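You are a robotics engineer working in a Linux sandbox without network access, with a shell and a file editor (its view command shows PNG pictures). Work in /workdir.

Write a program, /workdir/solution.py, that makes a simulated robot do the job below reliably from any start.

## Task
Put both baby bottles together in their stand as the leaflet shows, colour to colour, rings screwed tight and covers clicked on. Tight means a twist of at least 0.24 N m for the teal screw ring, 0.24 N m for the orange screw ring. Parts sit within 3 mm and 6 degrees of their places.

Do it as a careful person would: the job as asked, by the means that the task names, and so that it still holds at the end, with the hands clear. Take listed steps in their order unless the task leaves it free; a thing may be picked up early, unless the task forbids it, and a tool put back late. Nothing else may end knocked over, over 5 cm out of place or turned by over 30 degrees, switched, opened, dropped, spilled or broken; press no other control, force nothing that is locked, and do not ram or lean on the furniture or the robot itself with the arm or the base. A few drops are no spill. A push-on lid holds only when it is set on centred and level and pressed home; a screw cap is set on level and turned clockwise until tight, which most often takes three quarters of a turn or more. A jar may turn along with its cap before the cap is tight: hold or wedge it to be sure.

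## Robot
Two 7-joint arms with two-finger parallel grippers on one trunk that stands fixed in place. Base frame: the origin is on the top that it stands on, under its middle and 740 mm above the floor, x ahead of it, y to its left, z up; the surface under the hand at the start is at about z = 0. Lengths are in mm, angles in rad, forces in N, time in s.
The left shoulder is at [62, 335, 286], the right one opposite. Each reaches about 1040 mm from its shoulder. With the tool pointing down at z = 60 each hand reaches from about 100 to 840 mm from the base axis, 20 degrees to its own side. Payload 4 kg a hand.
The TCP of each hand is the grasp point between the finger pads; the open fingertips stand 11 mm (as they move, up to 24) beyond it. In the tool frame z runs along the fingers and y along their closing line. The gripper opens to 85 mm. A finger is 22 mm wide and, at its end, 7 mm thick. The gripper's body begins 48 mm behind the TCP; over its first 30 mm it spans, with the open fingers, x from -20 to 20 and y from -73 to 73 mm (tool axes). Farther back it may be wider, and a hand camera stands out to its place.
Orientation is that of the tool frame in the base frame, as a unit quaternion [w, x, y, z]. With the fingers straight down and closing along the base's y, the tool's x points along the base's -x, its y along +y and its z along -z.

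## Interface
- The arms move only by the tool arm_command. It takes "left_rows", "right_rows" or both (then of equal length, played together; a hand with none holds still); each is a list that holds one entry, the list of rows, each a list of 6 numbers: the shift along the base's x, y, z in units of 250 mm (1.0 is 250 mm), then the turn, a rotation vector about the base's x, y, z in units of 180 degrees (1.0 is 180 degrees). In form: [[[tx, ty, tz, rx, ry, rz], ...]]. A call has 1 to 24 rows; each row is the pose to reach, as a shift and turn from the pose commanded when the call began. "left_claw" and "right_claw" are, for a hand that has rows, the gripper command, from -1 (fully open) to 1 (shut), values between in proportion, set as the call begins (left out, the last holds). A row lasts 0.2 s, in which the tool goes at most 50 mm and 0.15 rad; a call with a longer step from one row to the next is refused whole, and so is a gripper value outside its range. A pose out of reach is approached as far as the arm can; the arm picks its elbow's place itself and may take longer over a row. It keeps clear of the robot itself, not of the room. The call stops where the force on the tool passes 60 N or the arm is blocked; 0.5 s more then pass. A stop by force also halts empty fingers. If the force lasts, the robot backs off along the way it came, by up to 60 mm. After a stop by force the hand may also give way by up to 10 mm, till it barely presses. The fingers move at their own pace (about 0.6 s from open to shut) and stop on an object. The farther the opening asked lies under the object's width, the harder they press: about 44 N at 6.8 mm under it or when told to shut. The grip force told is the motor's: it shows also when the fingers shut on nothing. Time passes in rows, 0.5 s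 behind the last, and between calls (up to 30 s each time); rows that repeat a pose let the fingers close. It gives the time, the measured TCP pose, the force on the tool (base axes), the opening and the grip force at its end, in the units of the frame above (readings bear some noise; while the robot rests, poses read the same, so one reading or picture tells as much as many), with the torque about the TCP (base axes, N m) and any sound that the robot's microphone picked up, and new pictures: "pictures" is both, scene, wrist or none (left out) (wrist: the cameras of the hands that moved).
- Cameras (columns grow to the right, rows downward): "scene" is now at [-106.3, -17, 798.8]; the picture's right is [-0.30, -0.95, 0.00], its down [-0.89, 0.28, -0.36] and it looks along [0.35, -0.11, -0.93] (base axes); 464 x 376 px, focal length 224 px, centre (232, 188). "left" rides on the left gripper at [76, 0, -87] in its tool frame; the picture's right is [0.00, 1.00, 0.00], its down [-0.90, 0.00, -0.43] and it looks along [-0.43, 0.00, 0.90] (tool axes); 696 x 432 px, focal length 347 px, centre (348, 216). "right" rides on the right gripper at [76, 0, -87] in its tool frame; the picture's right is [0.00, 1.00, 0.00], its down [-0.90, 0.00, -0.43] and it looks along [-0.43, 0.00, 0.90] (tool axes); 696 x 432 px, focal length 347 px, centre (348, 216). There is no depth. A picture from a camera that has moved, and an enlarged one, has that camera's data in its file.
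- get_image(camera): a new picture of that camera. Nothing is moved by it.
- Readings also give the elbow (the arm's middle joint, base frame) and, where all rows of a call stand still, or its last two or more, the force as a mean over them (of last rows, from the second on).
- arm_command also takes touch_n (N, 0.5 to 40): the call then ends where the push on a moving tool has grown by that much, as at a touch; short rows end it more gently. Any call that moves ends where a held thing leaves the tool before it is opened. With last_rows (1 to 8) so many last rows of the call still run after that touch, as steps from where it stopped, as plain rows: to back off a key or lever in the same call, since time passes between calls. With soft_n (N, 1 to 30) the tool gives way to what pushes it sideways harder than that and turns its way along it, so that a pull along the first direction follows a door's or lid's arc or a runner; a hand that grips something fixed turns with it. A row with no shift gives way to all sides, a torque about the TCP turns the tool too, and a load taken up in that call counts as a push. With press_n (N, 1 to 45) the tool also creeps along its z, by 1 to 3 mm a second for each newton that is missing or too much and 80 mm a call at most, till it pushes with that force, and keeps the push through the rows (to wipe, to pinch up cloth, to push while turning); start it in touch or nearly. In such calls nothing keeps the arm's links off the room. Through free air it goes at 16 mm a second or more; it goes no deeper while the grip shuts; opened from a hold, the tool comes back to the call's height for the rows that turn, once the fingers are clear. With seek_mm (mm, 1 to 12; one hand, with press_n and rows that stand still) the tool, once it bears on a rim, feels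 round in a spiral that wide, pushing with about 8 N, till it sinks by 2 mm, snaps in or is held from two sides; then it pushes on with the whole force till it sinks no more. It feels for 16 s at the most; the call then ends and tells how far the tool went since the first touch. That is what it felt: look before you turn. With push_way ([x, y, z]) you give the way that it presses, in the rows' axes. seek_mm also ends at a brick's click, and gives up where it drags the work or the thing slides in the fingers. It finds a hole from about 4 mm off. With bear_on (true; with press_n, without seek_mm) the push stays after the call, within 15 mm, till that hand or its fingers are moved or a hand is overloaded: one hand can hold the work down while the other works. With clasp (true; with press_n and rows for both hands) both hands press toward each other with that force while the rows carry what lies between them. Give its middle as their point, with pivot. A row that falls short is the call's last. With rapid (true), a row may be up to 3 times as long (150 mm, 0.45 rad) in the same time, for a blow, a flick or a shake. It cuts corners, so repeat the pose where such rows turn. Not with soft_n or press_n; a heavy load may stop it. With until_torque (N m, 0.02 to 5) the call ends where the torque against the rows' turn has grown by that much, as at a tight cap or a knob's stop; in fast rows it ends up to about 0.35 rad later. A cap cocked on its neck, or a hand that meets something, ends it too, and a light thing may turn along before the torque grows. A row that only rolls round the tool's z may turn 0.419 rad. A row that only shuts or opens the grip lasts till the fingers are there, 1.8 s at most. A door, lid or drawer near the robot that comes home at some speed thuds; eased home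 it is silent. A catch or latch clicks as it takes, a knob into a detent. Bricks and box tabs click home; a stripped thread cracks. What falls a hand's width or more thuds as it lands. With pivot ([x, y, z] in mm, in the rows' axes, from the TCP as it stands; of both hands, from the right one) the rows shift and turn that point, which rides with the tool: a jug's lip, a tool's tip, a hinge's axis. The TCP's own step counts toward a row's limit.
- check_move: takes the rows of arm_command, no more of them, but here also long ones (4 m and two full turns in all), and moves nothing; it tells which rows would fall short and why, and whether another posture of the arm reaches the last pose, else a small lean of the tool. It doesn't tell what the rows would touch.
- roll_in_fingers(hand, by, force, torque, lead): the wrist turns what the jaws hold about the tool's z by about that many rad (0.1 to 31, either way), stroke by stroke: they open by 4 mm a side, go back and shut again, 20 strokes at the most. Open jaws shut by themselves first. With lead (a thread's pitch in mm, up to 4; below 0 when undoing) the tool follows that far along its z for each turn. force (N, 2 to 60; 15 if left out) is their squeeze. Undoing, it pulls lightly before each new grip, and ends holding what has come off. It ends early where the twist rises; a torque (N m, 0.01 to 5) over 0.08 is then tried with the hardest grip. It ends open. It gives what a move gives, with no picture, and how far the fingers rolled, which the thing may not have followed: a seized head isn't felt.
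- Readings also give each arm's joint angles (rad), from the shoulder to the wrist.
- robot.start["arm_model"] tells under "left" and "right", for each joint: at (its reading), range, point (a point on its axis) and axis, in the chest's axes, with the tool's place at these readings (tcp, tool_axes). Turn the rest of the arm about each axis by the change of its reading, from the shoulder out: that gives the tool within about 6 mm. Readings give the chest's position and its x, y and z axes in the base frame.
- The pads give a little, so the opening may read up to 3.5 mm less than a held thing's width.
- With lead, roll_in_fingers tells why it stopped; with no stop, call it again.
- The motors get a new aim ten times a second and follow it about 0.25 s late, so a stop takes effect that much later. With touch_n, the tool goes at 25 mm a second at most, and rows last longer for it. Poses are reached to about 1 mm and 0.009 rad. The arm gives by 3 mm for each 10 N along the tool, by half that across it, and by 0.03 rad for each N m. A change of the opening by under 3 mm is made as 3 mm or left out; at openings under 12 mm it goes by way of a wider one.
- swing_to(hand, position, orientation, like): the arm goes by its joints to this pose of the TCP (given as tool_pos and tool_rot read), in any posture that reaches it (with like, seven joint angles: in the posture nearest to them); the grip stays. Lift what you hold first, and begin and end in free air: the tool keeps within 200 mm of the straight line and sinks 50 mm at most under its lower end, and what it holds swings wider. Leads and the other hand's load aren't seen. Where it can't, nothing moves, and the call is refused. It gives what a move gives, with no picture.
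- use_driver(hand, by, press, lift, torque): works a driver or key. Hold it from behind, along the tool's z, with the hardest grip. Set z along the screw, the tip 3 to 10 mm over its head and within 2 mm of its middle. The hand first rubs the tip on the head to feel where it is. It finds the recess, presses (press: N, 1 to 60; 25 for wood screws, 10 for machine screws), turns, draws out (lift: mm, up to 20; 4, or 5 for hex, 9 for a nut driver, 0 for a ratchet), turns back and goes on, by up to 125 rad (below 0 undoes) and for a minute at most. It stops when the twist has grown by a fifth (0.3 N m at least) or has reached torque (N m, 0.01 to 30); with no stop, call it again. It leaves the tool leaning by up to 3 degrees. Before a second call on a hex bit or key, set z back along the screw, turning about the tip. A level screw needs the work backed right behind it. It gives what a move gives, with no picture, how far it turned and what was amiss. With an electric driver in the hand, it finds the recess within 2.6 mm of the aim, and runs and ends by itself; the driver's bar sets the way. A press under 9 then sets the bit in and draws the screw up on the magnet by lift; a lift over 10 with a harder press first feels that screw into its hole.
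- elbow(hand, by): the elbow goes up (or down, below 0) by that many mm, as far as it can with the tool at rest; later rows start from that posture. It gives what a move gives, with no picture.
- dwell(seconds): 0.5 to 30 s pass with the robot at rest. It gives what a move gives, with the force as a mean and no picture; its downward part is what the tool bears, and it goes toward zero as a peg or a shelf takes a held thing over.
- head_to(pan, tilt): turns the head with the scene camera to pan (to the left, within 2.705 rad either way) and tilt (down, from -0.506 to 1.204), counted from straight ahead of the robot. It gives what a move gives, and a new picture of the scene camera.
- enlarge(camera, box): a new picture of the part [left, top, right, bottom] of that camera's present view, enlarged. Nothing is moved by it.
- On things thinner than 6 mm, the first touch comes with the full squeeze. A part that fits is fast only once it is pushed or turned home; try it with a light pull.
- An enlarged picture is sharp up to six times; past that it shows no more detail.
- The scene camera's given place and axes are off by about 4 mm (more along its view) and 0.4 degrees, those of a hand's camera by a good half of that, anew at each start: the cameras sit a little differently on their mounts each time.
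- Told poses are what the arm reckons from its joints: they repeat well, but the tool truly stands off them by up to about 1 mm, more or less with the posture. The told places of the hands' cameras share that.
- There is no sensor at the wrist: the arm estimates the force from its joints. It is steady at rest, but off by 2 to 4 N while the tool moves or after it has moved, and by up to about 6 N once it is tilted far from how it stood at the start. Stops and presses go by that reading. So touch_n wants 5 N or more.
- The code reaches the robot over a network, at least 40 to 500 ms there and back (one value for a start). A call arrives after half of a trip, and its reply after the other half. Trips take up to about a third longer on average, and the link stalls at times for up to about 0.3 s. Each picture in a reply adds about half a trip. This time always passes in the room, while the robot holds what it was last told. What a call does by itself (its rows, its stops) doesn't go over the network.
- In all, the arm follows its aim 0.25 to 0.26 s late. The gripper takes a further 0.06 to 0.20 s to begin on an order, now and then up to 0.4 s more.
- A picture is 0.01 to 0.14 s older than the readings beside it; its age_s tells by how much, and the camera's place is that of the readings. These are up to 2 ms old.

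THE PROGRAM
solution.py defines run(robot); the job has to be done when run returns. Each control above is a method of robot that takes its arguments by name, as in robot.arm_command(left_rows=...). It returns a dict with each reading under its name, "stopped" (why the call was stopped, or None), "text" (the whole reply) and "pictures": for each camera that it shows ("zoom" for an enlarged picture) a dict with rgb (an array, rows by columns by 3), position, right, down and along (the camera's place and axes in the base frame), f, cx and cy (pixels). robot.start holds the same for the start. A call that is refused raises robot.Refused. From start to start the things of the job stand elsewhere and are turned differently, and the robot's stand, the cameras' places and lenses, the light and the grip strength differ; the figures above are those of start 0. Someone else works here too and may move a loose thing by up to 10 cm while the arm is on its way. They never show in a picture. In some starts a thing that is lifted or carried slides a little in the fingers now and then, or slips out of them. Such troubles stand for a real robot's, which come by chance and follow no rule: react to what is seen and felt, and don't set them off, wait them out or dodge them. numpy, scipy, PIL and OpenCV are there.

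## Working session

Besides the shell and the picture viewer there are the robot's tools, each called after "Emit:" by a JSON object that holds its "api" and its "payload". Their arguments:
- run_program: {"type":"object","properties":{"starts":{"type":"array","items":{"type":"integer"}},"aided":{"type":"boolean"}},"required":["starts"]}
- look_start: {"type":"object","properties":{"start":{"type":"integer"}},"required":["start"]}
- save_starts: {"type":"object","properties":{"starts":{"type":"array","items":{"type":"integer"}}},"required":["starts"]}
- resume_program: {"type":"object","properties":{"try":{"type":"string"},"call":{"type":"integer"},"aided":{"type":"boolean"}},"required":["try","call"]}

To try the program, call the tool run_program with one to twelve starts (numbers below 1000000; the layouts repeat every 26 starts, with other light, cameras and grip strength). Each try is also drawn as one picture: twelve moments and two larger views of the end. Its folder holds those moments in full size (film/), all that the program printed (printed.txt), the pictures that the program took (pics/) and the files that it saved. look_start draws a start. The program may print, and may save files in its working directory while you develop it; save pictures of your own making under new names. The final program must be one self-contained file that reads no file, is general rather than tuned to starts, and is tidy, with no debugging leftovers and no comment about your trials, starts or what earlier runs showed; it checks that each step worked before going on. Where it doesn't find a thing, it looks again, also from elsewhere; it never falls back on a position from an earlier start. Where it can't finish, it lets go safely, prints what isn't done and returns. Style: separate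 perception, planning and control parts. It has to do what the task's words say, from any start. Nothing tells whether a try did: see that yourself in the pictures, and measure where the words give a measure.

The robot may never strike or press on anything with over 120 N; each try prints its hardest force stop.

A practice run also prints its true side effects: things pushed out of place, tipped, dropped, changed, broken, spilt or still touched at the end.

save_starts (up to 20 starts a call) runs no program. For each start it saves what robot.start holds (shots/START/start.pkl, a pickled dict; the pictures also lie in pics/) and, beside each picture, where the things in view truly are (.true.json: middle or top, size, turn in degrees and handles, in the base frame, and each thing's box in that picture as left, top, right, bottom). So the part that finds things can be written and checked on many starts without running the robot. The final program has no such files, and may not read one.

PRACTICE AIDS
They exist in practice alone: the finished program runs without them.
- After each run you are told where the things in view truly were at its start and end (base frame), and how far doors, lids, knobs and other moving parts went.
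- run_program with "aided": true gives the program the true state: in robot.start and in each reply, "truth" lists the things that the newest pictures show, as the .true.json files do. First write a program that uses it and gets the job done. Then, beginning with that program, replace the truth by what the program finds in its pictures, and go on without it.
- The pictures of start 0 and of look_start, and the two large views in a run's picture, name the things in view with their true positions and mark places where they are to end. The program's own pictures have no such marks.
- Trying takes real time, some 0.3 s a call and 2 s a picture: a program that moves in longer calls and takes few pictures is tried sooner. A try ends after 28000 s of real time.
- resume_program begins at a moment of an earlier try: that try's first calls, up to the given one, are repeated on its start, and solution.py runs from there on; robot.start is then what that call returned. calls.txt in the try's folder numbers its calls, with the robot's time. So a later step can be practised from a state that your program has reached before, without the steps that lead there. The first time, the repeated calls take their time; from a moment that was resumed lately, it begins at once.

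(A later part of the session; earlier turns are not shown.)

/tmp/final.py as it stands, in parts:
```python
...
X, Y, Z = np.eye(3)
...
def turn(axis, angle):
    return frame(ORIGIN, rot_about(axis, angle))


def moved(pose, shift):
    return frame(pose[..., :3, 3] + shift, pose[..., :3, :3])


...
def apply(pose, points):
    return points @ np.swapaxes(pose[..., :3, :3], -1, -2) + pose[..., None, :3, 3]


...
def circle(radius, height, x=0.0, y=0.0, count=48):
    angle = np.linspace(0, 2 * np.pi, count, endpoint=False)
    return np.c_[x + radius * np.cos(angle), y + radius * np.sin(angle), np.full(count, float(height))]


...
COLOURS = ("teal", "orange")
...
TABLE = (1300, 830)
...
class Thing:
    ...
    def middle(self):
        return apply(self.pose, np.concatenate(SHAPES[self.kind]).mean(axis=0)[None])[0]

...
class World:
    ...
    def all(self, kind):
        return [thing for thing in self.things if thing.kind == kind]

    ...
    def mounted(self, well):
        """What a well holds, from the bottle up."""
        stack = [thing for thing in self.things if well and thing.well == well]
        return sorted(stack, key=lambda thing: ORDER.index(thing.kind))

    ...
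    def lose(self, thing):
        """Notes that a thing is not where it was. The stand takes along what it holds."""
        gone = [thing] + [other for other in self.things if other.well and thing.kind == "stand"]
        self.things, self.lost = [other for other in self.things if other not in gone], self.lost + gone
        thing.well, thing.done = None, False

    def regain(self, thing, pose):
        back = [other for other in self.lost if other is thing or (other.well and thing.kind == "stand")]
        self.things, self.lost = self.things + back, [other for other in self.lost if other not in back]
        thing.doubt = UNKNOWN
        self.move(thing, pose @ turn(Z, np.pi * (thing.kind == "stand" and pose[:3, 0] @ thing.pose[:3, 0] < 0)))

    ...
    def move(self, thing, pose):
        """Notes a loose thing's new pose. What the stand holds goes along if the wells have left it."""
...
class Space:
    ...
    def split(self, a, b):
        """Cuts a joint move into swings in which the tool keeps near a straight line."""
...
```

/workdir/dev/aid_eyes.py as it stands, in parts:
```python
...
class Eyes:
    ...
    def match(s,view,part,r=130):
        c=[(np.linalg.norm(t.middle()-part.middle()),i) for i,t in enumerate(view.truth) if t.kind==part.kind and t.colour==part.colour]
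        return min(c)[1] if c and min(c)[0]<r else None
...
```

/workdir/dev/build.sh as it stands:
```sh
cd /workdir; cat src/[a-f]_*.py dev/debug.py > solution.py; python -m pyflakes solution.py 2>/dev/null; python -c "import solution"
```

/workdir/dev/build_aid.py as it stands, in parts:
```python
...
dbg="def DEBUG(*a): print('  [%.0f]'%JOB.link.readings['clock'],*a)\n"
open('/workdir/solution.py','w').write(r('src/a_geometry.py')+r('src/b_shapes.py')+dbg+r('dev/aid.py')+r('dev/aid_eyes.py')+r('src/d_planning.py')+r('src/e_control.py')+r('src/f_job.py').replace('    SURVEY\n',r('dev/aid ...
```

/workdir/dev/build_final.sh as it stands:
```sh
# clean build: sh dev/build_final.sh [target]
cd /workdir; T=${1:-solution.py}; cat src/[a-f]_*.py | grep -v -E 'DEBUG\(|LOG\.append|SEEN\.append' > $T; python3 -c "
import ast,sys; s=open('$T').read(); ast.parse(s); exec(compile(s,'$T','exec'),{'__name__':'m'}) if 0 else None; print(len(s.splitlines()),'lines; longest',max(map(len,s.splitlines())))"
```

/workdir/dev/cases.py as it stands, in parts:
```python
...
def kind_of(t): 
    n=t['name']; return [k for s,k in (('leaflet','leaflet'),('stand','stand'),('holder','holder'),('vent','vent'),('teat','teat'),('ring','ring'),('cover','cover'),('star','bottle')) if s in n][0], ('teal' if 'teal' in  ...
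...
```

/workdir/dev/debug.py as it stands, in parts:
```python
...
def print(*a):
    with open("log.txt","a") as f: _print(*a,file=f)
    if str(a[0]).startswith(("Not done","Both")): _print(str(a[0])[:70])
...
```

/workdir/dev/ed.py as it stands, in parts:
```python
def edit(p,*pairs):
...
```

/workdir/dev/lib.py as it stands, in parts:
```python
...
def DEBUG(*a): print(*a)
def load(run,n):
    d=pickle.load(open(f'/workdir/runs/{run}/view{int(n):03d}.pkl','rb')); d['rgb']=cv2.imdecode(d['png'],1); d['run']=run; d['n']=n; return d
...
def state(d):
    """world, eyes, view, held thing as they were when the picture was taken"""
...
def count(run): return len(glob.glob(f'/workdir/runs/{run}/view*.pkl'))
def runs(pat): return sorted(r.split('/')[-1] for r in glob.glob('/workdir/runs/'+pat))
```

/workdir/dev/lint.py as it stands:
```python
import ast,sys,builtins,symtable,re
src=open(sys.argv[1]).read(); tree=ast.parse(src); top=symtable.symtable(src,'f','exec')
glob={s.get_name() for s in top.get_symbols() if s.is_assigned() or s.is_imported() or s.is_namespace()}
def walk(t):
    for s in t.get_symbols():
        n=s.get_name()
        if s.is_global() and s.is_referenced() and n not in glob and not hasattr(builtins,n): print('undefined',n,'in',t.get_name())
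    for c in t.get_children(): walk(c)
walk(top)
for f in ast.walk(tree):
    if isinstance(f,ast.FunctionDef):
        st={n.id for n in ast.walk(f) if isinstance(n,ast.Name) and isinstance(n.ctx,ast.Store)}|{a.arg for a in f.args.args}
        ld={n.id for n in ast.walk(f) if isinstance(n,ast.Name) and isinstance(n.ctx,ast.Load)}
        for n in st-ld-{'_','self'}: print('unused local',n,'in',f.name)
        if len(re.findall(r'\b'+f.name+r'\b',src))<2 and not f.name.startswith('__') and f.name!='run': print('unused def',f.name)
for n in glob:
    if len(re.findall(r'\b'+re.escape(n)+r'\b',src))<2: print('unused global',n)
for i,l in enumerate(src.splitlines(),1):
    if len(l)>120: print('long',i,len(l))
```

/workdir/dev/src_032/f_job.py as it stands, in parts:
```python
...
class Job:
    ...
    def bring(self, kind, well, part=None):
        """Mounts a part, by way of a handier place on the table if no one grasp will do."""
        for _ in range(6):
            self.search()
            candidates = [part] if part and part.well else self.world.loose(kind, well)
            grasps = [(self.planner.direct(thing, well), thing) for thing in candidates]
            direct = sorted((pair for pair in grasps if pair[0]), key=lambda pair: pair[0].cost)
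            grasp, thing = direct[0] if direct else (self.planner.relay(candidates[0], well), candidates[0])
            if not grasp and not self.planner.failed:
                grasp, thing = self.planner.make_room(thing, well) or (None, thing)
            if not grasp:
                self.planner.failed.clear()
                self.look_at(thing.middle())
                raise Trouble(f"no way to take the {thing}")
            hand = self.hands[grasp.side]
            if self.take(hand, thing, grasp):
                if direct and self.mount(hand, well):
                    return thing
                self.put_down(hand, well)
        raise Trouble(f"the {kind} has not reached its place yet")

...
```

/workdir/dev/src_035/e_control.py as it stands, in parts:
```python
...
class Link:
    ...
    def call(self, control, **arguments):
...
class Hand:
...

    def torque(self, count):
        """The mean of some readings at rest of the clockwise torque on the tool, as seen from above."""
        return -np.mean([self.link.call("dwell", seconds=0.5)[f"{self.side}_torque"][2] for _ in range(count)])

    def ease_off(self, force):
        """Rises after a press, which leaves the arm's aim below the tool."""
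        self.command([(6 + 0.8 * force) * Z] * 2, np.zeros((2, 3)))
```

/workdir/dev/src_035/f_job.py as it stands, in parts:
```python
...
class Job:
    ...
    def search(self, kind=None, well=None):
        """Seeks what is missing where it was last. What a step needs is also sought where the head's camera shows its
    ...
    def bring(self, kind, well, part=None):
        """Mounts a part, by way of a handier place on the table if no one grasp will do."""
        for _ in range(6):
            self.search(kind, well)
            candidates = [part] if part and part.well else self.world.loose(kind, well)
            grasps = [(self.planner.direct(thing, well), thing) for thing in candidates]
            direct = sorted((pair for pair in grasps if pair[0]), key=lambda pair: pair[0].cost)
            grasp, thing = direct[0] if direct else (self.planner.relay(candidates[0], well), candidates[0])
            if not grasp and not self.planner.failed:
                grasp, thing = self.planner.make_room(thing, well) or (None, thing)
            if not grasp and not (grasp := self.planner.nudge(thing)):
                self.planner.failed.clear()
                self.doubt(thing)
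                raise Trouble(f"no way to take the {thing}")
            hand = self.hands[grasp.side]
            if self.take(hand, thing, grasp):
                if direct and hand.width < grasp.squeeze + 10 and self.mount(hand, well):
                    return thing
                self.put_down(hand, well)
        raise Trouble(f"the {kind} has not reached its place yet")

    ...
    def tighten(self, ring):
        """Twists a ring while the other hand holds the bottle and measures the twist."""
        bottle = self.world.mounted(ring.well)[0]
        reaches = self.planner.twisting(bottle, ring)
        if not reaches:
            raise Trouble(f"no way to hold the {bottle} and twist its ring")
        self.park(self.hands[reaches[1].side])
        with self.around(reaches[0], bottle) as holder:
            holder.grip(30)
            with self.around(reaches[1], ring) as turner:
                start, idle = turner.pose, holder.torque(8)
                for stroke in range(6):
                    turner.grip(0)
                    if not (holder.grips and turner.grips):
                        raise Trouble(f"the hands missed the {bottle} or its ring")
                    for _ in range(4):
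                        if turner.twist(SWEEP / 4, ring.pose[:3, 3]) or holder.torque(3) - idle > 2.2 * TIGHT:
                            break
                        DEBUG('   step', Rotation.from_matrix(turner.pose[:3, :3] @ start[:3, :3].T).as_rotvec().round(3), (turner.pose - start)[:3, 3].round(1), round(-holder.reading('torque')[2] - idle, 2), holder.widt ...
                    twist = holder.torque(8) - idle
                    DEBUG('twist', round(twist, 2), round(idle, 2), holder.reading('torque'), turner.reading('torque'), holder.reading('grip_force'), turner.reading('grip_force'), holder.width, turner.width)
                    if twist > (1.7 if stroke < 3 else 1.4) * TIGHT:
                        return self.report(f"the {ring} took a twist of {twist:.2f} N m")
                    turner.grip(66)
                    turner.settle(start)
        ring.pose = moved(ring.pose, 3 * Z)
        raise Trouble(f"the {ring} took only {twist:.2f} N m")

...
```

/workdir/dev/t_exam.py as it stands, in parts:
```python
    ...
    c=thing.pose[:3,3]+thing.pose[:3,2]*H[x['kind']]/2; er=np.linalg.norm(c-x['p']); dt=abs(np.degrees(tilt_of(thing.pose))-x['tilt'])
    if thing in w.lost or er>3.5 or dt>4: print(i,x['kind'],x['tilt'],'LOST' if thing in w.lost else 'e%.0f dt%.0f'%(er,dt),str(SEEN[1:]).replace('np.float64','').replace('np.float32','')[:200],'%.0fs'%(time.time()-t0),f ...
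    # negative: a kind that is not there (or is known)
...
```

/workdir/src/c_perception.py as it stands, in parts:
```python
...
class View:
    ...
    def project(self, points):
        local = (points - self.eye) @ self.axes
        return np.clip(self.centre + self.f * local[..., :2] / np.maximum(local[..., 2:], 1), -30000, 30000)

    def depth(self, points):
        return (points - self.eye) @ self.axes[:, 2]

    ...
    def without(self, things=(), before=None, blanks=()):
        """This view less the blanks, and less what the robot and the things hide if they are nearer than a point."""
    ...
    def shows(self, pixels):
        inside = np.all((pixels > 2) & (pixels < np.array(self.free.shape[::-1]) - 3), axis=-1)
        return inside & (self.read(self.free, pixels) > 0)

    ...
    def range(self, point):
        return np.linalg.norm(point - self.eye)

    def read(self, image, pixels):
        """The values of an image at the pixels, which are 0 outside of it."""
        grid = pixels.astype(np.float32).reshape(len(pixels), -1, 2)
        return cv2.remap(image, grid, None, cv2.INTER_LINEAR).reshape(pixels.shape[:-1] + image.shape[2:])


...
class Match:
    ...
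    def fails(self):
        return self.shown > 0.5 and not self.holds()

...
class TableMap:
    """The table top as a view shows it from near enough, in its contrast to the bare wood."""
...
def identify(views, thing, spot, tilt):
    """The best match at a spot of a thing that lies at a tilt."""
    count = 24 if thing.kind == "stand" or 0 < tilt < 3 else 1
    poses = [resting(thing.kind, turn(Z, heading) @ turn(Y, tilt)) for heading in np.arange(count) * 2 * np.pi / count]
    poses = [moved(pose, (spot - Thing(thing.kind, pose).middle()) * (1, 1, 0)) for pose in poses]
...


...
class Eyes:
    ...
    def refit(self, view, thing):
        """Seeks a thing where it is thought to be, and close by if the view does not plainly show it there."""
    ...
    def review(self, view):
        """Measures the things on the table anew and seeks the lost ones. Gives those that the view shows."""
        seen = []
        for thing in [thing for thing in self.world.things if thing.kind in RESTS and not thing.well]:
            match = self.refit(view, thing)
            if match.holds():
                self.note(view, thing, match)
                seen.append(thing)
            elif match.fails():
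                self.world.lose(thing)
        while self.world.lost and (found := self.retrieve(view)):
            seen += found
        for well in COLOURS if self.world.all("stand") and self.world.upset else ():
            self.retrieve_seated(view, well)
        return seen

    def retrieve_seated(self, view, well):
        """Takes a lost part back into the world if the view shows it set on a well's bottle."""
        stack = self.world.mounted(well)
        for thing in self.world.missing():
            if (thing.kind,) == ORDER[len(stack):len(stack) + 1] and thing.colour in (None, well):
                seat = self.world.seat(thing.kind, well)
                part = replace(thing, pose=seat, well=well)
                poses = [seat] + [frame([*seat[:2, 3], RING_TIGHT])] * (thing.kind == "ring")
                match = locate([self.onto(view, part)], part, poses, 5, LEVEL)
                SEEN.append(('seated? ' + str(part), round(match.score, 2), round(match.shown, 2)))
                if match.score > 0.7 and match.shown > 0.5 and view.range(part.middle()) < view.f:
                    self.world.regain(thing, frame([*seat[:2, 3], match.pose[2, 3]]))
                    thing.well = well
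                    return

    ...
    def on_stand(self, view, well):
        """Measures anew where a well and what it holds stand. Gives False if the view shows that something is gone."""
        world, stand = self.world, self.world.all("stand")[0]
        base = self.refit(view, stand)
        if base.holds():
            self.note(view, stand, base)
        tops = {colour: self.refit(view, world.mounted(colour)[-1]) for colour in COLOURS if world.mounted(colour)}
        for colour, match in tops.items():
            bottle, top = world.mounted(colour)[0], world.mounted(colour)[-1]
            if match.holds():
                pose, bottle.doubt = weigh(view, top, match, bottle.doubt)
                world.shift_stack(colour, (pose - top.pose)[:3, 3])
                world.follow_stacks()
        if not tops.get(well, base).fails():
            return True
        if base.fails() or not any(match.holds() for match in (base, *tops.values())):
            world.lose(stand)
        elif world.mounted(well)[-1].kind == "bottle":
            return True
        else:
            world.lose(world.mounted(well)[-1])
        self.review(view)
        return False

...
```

View /workdir/view/v.png

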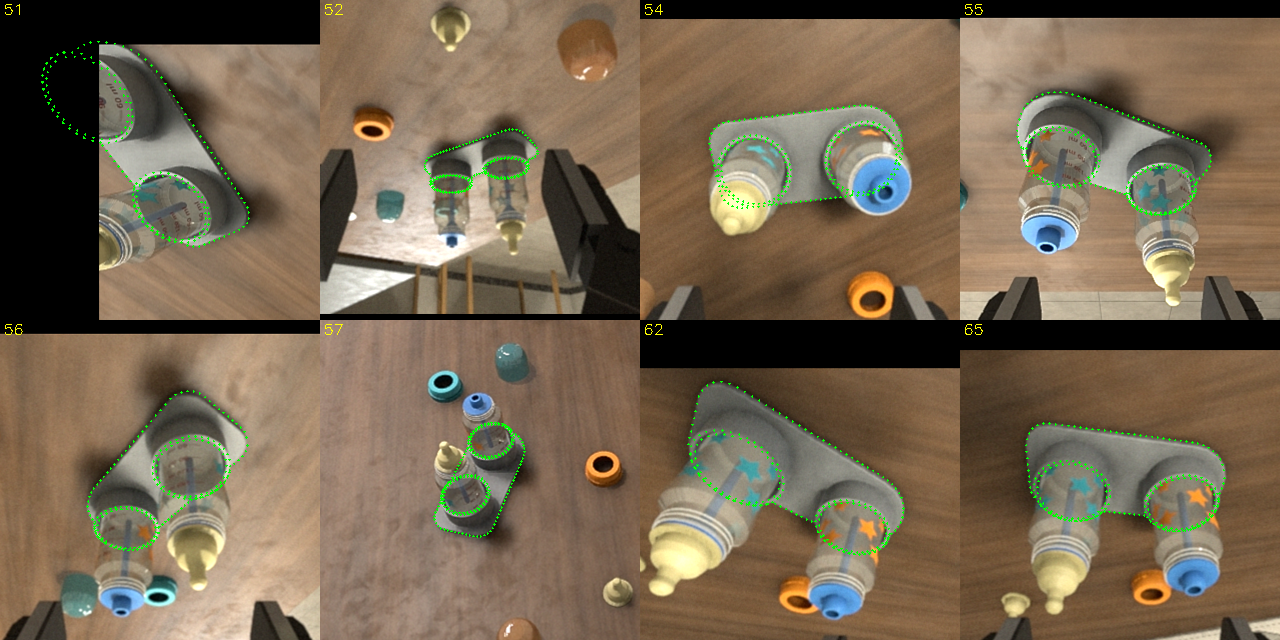

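```bash
cd /workdir/dev; cp -r ../src src_036; PYTHONPATH=. python - <<'E'
from ed import edit
edit('src/f_job.py',
('''            if not grasp and not self.planner.failed:
''','''            if not grasp:
'''))
edit('src/c_perception.py',
('''            elif match.fails():
                self.world.lose(thing)
        while''','''            elif match.fails() and not (thing.kind == "stand" and any(map(Match.holds, self.tops(view).values()))):
                self.world.lose(thing)
        if any(thing.well for thing in self.world.lost):
            self.retrieve_loaded(view, next(thing for thing in self.world.lost if thing.kind == "stand"))
        while'''),
('''    def retrieve_seated(self''','''    def tops(self, view):
        """The matches of what is uppermost in each well."""
        return {well: self.refit(view, self.world.mounted(well)[-1]) for well in COLOURS if self.world.mounted(well)}

    def retrieve_loaded(self, view, stand):
        """Takes a lost stand back into the world if the view shows it with its load, which hides much of it."""
        world, last = self.world, stand.pose
        spots = TableMap(view, world.table, world.things).spots(stand)[:3]
        for pose in [last] + [identify([view.without(world.things, spot)], stand, spot, 0).pose for spot in spots]:
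            world.regain(stand, pose)
            if sum(map(Match.holds, [self.refit(view, stand), *self.tops(view).values()])) > 1:
                return
            world.move(stand, last)
            world.lose(stand)

    def retrieve_seated(self'''),
('''        tops = {colour: self.refit(view, world.mounted(colour)[-1]) for colour in COLOURS if world.mounted(colour)}
''','''        tops = self.tops(view)
'''))
E
cat > t_stand.py <<'E'
# loaded stand lost (belief shifted by up to 100 mm): is it found again, and rightly?
from lib import *
rng=np.random.default_rng(0); R=[]
for run in runs('036*')+runs('034*'):
    ns=[]
    for i in range(count(run)):
        d=pickle.load(open(f'/workdir/runs/{run}/view{i:03d}.pkl','rb'))
        if any(t[2] for t in d['things']) and not d.get('load') and d['where'] in('look_at','mosaic','take','come_over'): ns.append(i)
    for n in rng.permutation(ns)[:8]:
        for shift in (0,1):
            d=load(run,n); w,e,v,h=state(d); st=w.all('stand')[0]; true=st.pose
            px=v.project(st.middle()[None]); vis=bool(v.shows(px)[0]) and v.range(st.middle())<1.4*v.f and v.depth(st.middle())>0
            if shift: w.move(st,moved(true,circle(rng.uniform(40,100),0)[rng.integers(48)])@turn(Z,rng.uniform(-.4,.4)))
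            w.lose(st); t0=time.time(); e.retrieve_loaded(v,st); ok=st in w.things
            err=max(np.linalg.norm(apply(st.pose,x*X[None])-apply(true,x*X[None])) for x in(48,-48))
            R.append((shift,vis,ok,ok and err>12,time.time()-t0))
            if ok and err>12: print('WRONG',run,n,shift,round(err),[t.kind for t in w.mounted('teal')][-1:],[s for s in SEEN[-3:]])
R=np.array(R,float)
for s in(0,1):
    for vis in(0,1):
        m=(R[:,0]==s)&(R[:,1]==vis); print('shift',s,'visible',vis,m.sum(),'found %.2f wrong %.2f cpu %.1f'%tuple(R[m,2:].mean(0)))
E
export OMP_NUM_THREADS=1; time python t_stand.py 2>&1 | sed 's/np.float64//g' | cut -c1-250 | tail -30; grep -n -E " (53[0-9]|54[0-9]|55[0-9]|56[0-4])\.[0-9] s" ../runs/036_start186/calls.txt | awk '{print $1,$2,$4}' | tr '\n' ';'
```

```text
WRONG 036_start188 153 1 14 ['ring'] [('stand', None, (0.42), (0.44), 0.5), ('teal ring', 'teal', (0.99), (0.58), 1.4), ('orange ring', 'orange', (0.81), (0.86), 13.0)]
WRONG 034_start143 65 1 13 ['ring'] [('stand', None, (0.35), (0.42), 0.3), ('teal ring', 'teal', (0.85), (0.59), 1.1), ('orange ring', 'orange', (0.95), (0.77), 14.0)]
WRONG 034_start146 83 1 14 ['cover'] [('stand', None, (0.88), (0.3), 13.3), ('teal cover', 'teal', (0.88), (0.41), 12.6), ('orange cover', 'orange', (0.76), (0.57), 13.5)]
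shift 0 visible 0 124 found 0.00 wrong 0.00 cpu 0.6
shift 0 visible 1 68 found 0.60 wrong 0.00 cpu 0.7
shift 1 visible 0 124 found 0.00 wrong 0.00 cpu 0.6
shift 1 visible 1 68 found 0.53 wrong 0.04 cpu 0.8
298:298 530.3 swing_to;299:299 530.4 get_image;300:300 532.0 arm_command;301:301 535.4 arm_command;302:302 536.3 arm_command;303:303 537.4 dwell;304:304 538.4 dwell;305:305 539.5 dwell;306:306 540.5 dwell;307:307 541.6 dwell;308:308 542.6 dwell;309:309 543.7 dwell;310:310 544.7 dwell;311:311 546.3 arm_command;312:312 547.4 arm_command;313:313 548.2 arm_command;314:314 549.2 dwell;315:315 550.3 dwell;316:316 551.3 dwell;317:317 552.2 arm_command;318:318 553.2 dwell;319:319 554.2 dwell;320:320 555.3 dwell;321:321 556.1 arm_command;322:322 557.2 dwell;323:323 558.2 dwell;324:324 559.3 dwell;325:325 560.0 arm_command;326:326 561.1 dwell;327:327 562.1 dwell;328:328 563.2 dwell;329:329 564.2 dwell;
real	4m26.331s
user	4m24.816s
sys	0m1.176s
```

```bash
cd /workdir; cat > solution.py <<'E'
import numpy as np
np.set_printoptions(precision=2,suppress=True,linewidth=200)
def run(robot):
    s=robot.start
    print({k:s[k] for k in s if 'joint' in k or 'pos' in k or 'rot' in k})
    def series(n,sec):
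        R=[robot.dwell(seconds=sec) for _ in range(n)]
        for k in ('left_torque','right_torque'): print(sec,k,np.array([r[k][2] for r in R]))
        print(' force',np.array([r['left_ft_force'] for r in R]).std(0),np.array([r['right_ft_force'] for r in R]).std(0),'torque sd',np.array([r['left_torque'] for r in R]).std(0),np.array([r['right_torque'] for r in R]).std(0))
        print(' pos sd',np.array([r['left_tool_pos'] for r in R]).std(0),np.array([r['right_tool_pos'] for r in R]).std(0))
        return R
    R=series(16,0.5); print(R[-1]['text'][:1500])
    series(8,3)
    up='left' if s['left_tool_pos'][2]>s['right_tool_pos'][2] else 'right'
    robot.arm_command(**{up+'_rows':[[[0]*6]*4],up+'_claw':-0.6})
    print('opened',up); series(16,0.5)
E
```

```text
(no output)
```

Emit:
{"api": "resume_program", "payload": {"try": "036_start186", "call": 325, "aided": true}}

```text
start 186: the program ran to its end; ended at 624 s after 41 calls; force stops 0; side effects: fb bottle teal is still touched; picture: runs/037_start186/film.png
truly, at the start (base frame, mm): bottle stand middle [637.0, -194.0, 17.0], turned 116.0 degrees; teal star bottle middle [359.0, 77.0, 53.0], turned 103.0 degrees; vent tube middle [445.0, -208.0, 12.0], turned 20.0 degrees; bottle teat middle [435.0, -82.0, 18.0], turned 166.0 degrees; orange star bottle middle [493.0, 90.0, 53.0], turned -128.0 degrees; vent tube middle [842.0, -84.0, 12.0], turned 98.0 degrees; bottle teat middle [712.0, 32.0, 18.0], turned -64.0 degrees; teal screw ring middle [131.0, 4.0, 10.0], turned -109.0 degrees; teal bottle cover middle [335.0, -274.0, 24.0], turned -166.0 degrees; orange screw ring middle [817.0, 132.0, 10.0], turned 59.0 degrees; orange bottle cover middle [616.0, 44.0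, 24.0], turned 165.0 degrees; bottle leaflet middle [678.0, 289.0, 133.0], turned -2.0 degrees; tube holder middle [240.0, -25.0, 33.0], turned -90.0 degrees
truly, at the end (base frame, mm): bottle stand middle [637.0, -193.0, 17.0], turned 116.0 degrees; teal star bottle middle [658.0, -236.0, 60.0], turned 39.0 degrees; vent tube middle [658.0, -236.0, 74.0], turned 68.0 degrees; bottle teat middle [658.0, -236.0, 133.0], turned 56.0 degrees; orange star bottle middle [615.0, -149.0, 61.0], turned -150.0 degrees; vent tube middle [616.0, -149.0, 75.0], turned 52.0 degrees; bottle teat middle [616.0, -149.0, 134.0], turned -75.0 degrees; teal screw ring middle [658.0, -236.0, 111.0], turned -120.0 degrees; teal bottle cover middle [335.0, -274.0, 24.0], turned -166.0 degrees; orange screw ring middle [817.0, 132.0, 10.0], turned 59.0 degrees; orange bottle cover middle [616.0, 44.0, 24.0], turned 165.0 degrees; tube holder middle [960.0, -25.0, 33.0], turned -90.0 degrees
{'left_tool_pos': [653.9, -231.7, 124.4], 'left_tool_rot': [0.143, 0.86, -0.333, 0.36], 'left_joint angles': [0.471, 1.052, -0.616, 1.236, 1.429, 0.403, -1.07], 'right_tool_pos': [657.1, -241.0, 64.1], 'right_tool_rot': [-0.408, 0.586, 0.44, 0.544], 'right_joint angles': [-0.396, 1.372, -0.016, 1.311, 1.709, -1.538, -0.457], "left joints allow a turn about the tool's z of": [4.014, -4.014], 'chest position': [0.0, 0.1, 285.9]}
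0.5 left_torque [ 0.79  0.8  -0.43 -0.12  0.95  0.92  0.83 -0.22 -0.14  0.89  0.79 -0.23 -0.26 -0.28  0.88  0.73]
0.5 right_torque [-1.24 -1.28 -0.18 -0.16 -1.07 -1.02 -1.13 -0.2   0.05 -1.14 -0.86  0.08  0.12 -0.16 -1.12 -1.08]
 force [0.73 1.37 1.19] [1.26 1.02 0.88] torque sd [0.19 0.26 0.54] [0.31 0.22 0.53]
 pos sd [0.06 0.   0.08] [0.06 0.03 0.06]
clock: 576.8
left_tool_pos: [653.6, -231.4, 124.7]
left_tool_rot: [0.147, 0.857, -0.338, 0.359]
left_ft_force: [1.8, -3.0, -0.4]
left_mean force: [1.66, -2.14, 1.13]
left_torque: [0.22, 0.05, 0.73]
left_width: 52.1
left_grip_force: 29.5
left_joint angles: [0.461, 1.054, -0.625, 1.239, 1.426, 0.393, -1.049]
left_elbow: [388.9, 174.0, 497.1]
right_tool_pos: [656.7, -240.8, 64.0]
right_tool_rot: [-0.414, 0.581, 0.444, 0.542]
right_ft_force: [-1.6, 1.4, -0.4]
right_mean force: [-0.33, 0.42, -1.32]
right_torque: [0.07, 0.3, -1.08]
right_width: 52.8
right_grip_force: 32.1
right_joint angles: [-0.394, 1.379, -0.016, 1.292, 1.721, -1.552, -0.469]
right_elbow: [439.0, -493.9, 365.9]
chest position: [0.0, 0.1, 285.9]
chest axes: [[1.0, 0.0, 0.0], [0.0, 1.0, 0.0], [0.0, 0.0, 1.0]]
head pan, tilt: [-0.12, 1.0]
3 left_torque [ 0.88 -0.2  -0.31  0.83 -0.29 -0.32  0.88  0.86]
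3 right_torque [-1.07  0.01  0.04 -1.37 -0.06  0.   -1.04 -1.25]
 force [0.73 1.42 0.84] [1.33 1.22 0.71] torque sd [0.14 0.21 0.57] [0.21 0.21 0.6 ]
 pos sd [0. 0. 0.] [0.   0.   0.03]
opened left
0.5 left_torque [0.1  0.09 0.11 0.1  0.09 0.11 0.08 0.11 0.09 0.06 0.09 0.07 0.09 0.08 0.11 0.09]
0.5 right_torque [-0.47 -0.47 -0.48 -0.48 -0.47 -0.48 -0.48 -0.47 -0.46 -0.48 -0.47 -0.47 -0.48 -0.47 -0.47 -0.48]
 force [0.08 0.06 0.09] [0.05 0.09 0.04] torque sd [0.01 0.02 0.01] [0.01 0.01 0.01]
 pos sd [0.05 0.   0.  ] [0.   0.03 0.  ]
```

```bash
cd /workdir/dev; PYTHONPATH=. python - <<'E'
from ed import edit
edit('src/e_control.py',
(('    def torque(self, count):','    def ease_off'),'''    def torque(self, count):
        """The clockwise torque on the tool at rest, as seen from above. Between two hands it pulses: its peaks count."""
        readings = [-self.link.call("dwell", seconds=0.5)[f"{self.side}_torque"][2] for _ in range(count)]
        return np.percentile(readings, 85)

'''))
edit('src/f_job.py',('turner.pose, holder.torque(8)','turner.pose, holder.torque(4)'))
E
cat > t_roll.py <<'E'
from lib import *
from cases import kind_of
import re
for run in sum((runs(p) for p in sys.argv[1:]),[]):
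    L=open(f'/workdir/runs/{run}/log.txt').read().splitlines()
    inj=[float(re.search(r'\[(\d+)\]$',l).group(1)) for l in L if l.startswith('INJECT drop')]
    S=[(float(m.group(1)),m.group(2).split()[-1]) for l in L if (m:=re.match(r'(\d+) s: the (.*) slipped out',l))]
    S=[s for s in S if not any(0<=s[0]-t<8 for t in inj)]
    if not S: continue
    calls=[l.split() for l in open(f'/workdir/runs/{run}/calls.txt')]; calls=[(float(c[1]),c[3]) for c in calls if len(c)>3]
    V=[pickle.load(open(f,'rb')) for f in sorted(glob.glob(f'/workdir/runs/{run}/view*.pkl'))]
    for t,kind in S:
        v=[v for v in V if v['clock']<=t+0.5][-1]; c=[c for c in calls if c[0]<=t+0.5][-1]
        before=[np.array(x['centre']) for u in V if u['clock']<t-25 or u['clock']<20 for x in u['truth'] or [] if kind_of(x)[0]==kind]
        after=[x for u in V if t<u['clock']<t+120 for x in u['truth'] or [] if kind_of(x)[0]==kind and x['centre'][2]<60 and all(np.linalg.norm(x['centre']-b)>3 for b in before)]
        if not after: print(run,t,kind,c[1],'-'); continue
        p=np.array(after[0]['centre']); T=v['table']; loc=(np.linalg.inv(T)@np.r_[p,1])[:2]
        print(run,t,kind,c[1][:5],v['where'],'%.0fs'%(t-v['clock']),'tool',v['tool'][:3,3].round(),'->',p,'t%.0f'%after[0]['tilt'],'d %.0f'%np.linalg.norm((p-v['tool'][:3,3])[:2]),'edge %.0f'%(np.array(TABLE)/2-abs(loc)).min())
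E
export OMP_NUM_THREADS=1; python t_roll.py '031*' '032*' '033*' '034*' '035*' '036*' 2>&1 | cut -c1-170
```

```text
031_start108 350.0 teat swing take 2s tool [711.  31. 139.] -> [654. -87.  11.] t113 d 131 edge 325
031_start124 163.0 vent arm_c take 8s tool [316. -54.  55.] -> [552. -21.  12.] t80 d 238 edge 399
031_start125 281.0 teat arm_command -
032_start113 393.0 teat arm_c take 12s tool [633. 140.  58.] -> [601. 228.  18.] t0 d 93 edge 163
032_start113 423.0 teat arm_c take 8s tool [602. 228.  62.] -> [602. 227.  18.] t0 d 1 edge 164
032_start113 450.0 teat arm_command -
032_start114 496.0 ring swing take 2s tool [ 605. -221.  132.] -> [ 610. -195.   10.] t0 d 26 edge 217
032_start117 296.0 teat swing take 3s tool [262. 113. 140.] -> [439.  84.  18.] t0 d 179 edge 323
032_start117 1092.0 ring swing take 2s tool [391.  28. 132.] -> [572.  28.  10.] t180 d 181 edge 379
032_start121 93.0 bottle swing take 4s tool [317. -60. 223.] -> [503. -33.  27.] t90 d 188 edge 378
032_start121 124.0 bottle arm_c take 12s tool [520.  27.  76.] -> [503. -25.  27.] t90 d 55 edge 386
032_start121 1209.0 cover swing take 6s tool [742. 120. 132.] -> [ 298. -244.   27.] t90 d 574 edge 167
032_start121 1252.0 cover swing take 3s tool [ 298. -241.  136.] -> [ 392. -131.   26.] t111 d 145 edge 280
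032_start122 80.0 bottle arm_c take 10s tool [ 375. -254.  149.] -> [ 656. -263.   27.] t90 d 281 edge 142
032_start127 474.0 vent arm_c take 9s tool [450.  14.  55.] -> [411. 175.  12.] t80 d 166 edge 323
033_start117 593.0 ring swing mount 3s tool [643. 193. 256.] -> [544. 214.  10.] t0 d 101 edge 193
033_start121 767.0 cover swing take 6s tool [606. 107. 146.] -> [508. -17.  25.] t114 d 158 edge 394
033_start122 473.0 teat arm_c take 10s tool [ 691. -161.   62.] -> [564. -38.  11.] t113 d 176 edge 367
033_start127 244.0 bottle swing take 21s tool [ 184. -331.  145.] -> [ 338. -245.   53.] t0 d 176 edge 396
033_start127 533.0 vent swing take 4s tool [409.  58. 174.] -> [748. 111.  10.] t78 d 343 edge 22
034_start138 418.0 teat swing take 2s tool [ 818. -127.  140.] -> [788. -59.  18.] t0 d 74 edge 361
034_start142 843.0 cover swing take 2s tool [629.  38. 134.] -> [715. -40.  25.] t112 d 116 edge 364
034_start145 332.0 teat swing take 3s tool [ 306. -259.  140.] -> [ 342. -140.   18.] t0 d 125 edge 405
034_start147 219.0 vent swing take 2s tool [308.  46. 173.] -> [337.  28.  12.] t80 d 34 edge 404
034_start147 377.0 teat swing take 6s tool [  97. -171.  139.] -> [ 521. -151.   11.] t113 d 424 edge 248
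034_start147 632.0 teat swing take 3s tool [366.  23. 136.] -> [339.  33.  11.] t113 d 29 edge 399
034_start147 1019.0 ring arm_c take 8s tool [699. -38.  58.] -> [694. -56.  10.] t0 d 18 edge 344
035_start160 308.0 vent arm_c take 8s tool [272. 166.  64.] -> [245. 113.  12.] t80 d 59 edge 288
035_start180 961.0 cover swing take 3s tool [250.  25. 134.] -> [358. 103.  24.] t0 d 133 edge 302
036_start184 278.0 teat arm_command -
036_start185 883.0 cover arm_command -
036_start188 331.0 teat swing take 3s tool [ 296. -120.  140.] -> [302. -30.  18.] t0 d 90 edge 396
036_start192 84.0 bottle arm_command -
036_start201 270.0 teat arm_command -
036_start202 198.0 vent arm_c take 9s tool [683. -49.  66.] -> [708. -23.  12.] t80 d 36 edge 398
036_start202 1417.0 cover arm_c take 8s tool [953.  39.  43.] -> [982.  26.  24.] t0 d 32 edge 176
036_start202 1471.0 cover swing take 3s tool [975.  27. 133.] -> [1090. -333.   25.] t112 d 378 edge 70
```

```bash
cd /workdir; sh dev/build_final.sh /tmp/final.py; python dev/lint.py /tmp/final.py; sh dev/build.sh
```

```text
2304 lines; longest 121
long 1775 121
```

```bash
cd /workdir; sed -i 's/"""The clockwise torque on the tool at rest, as seen from above. Between two hands it pulses: its peaks count."""/"""The clockwise torque on the tool at rest, seen from above. Between two hands it pulses: its peaks count."""/' src/e_control.py; sh dev/build_final.sh /tmp/final.py; python dev/lint.py /tmp/final.py; sh dev/build.sh
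```

```text
2304 lines; longest 120
```

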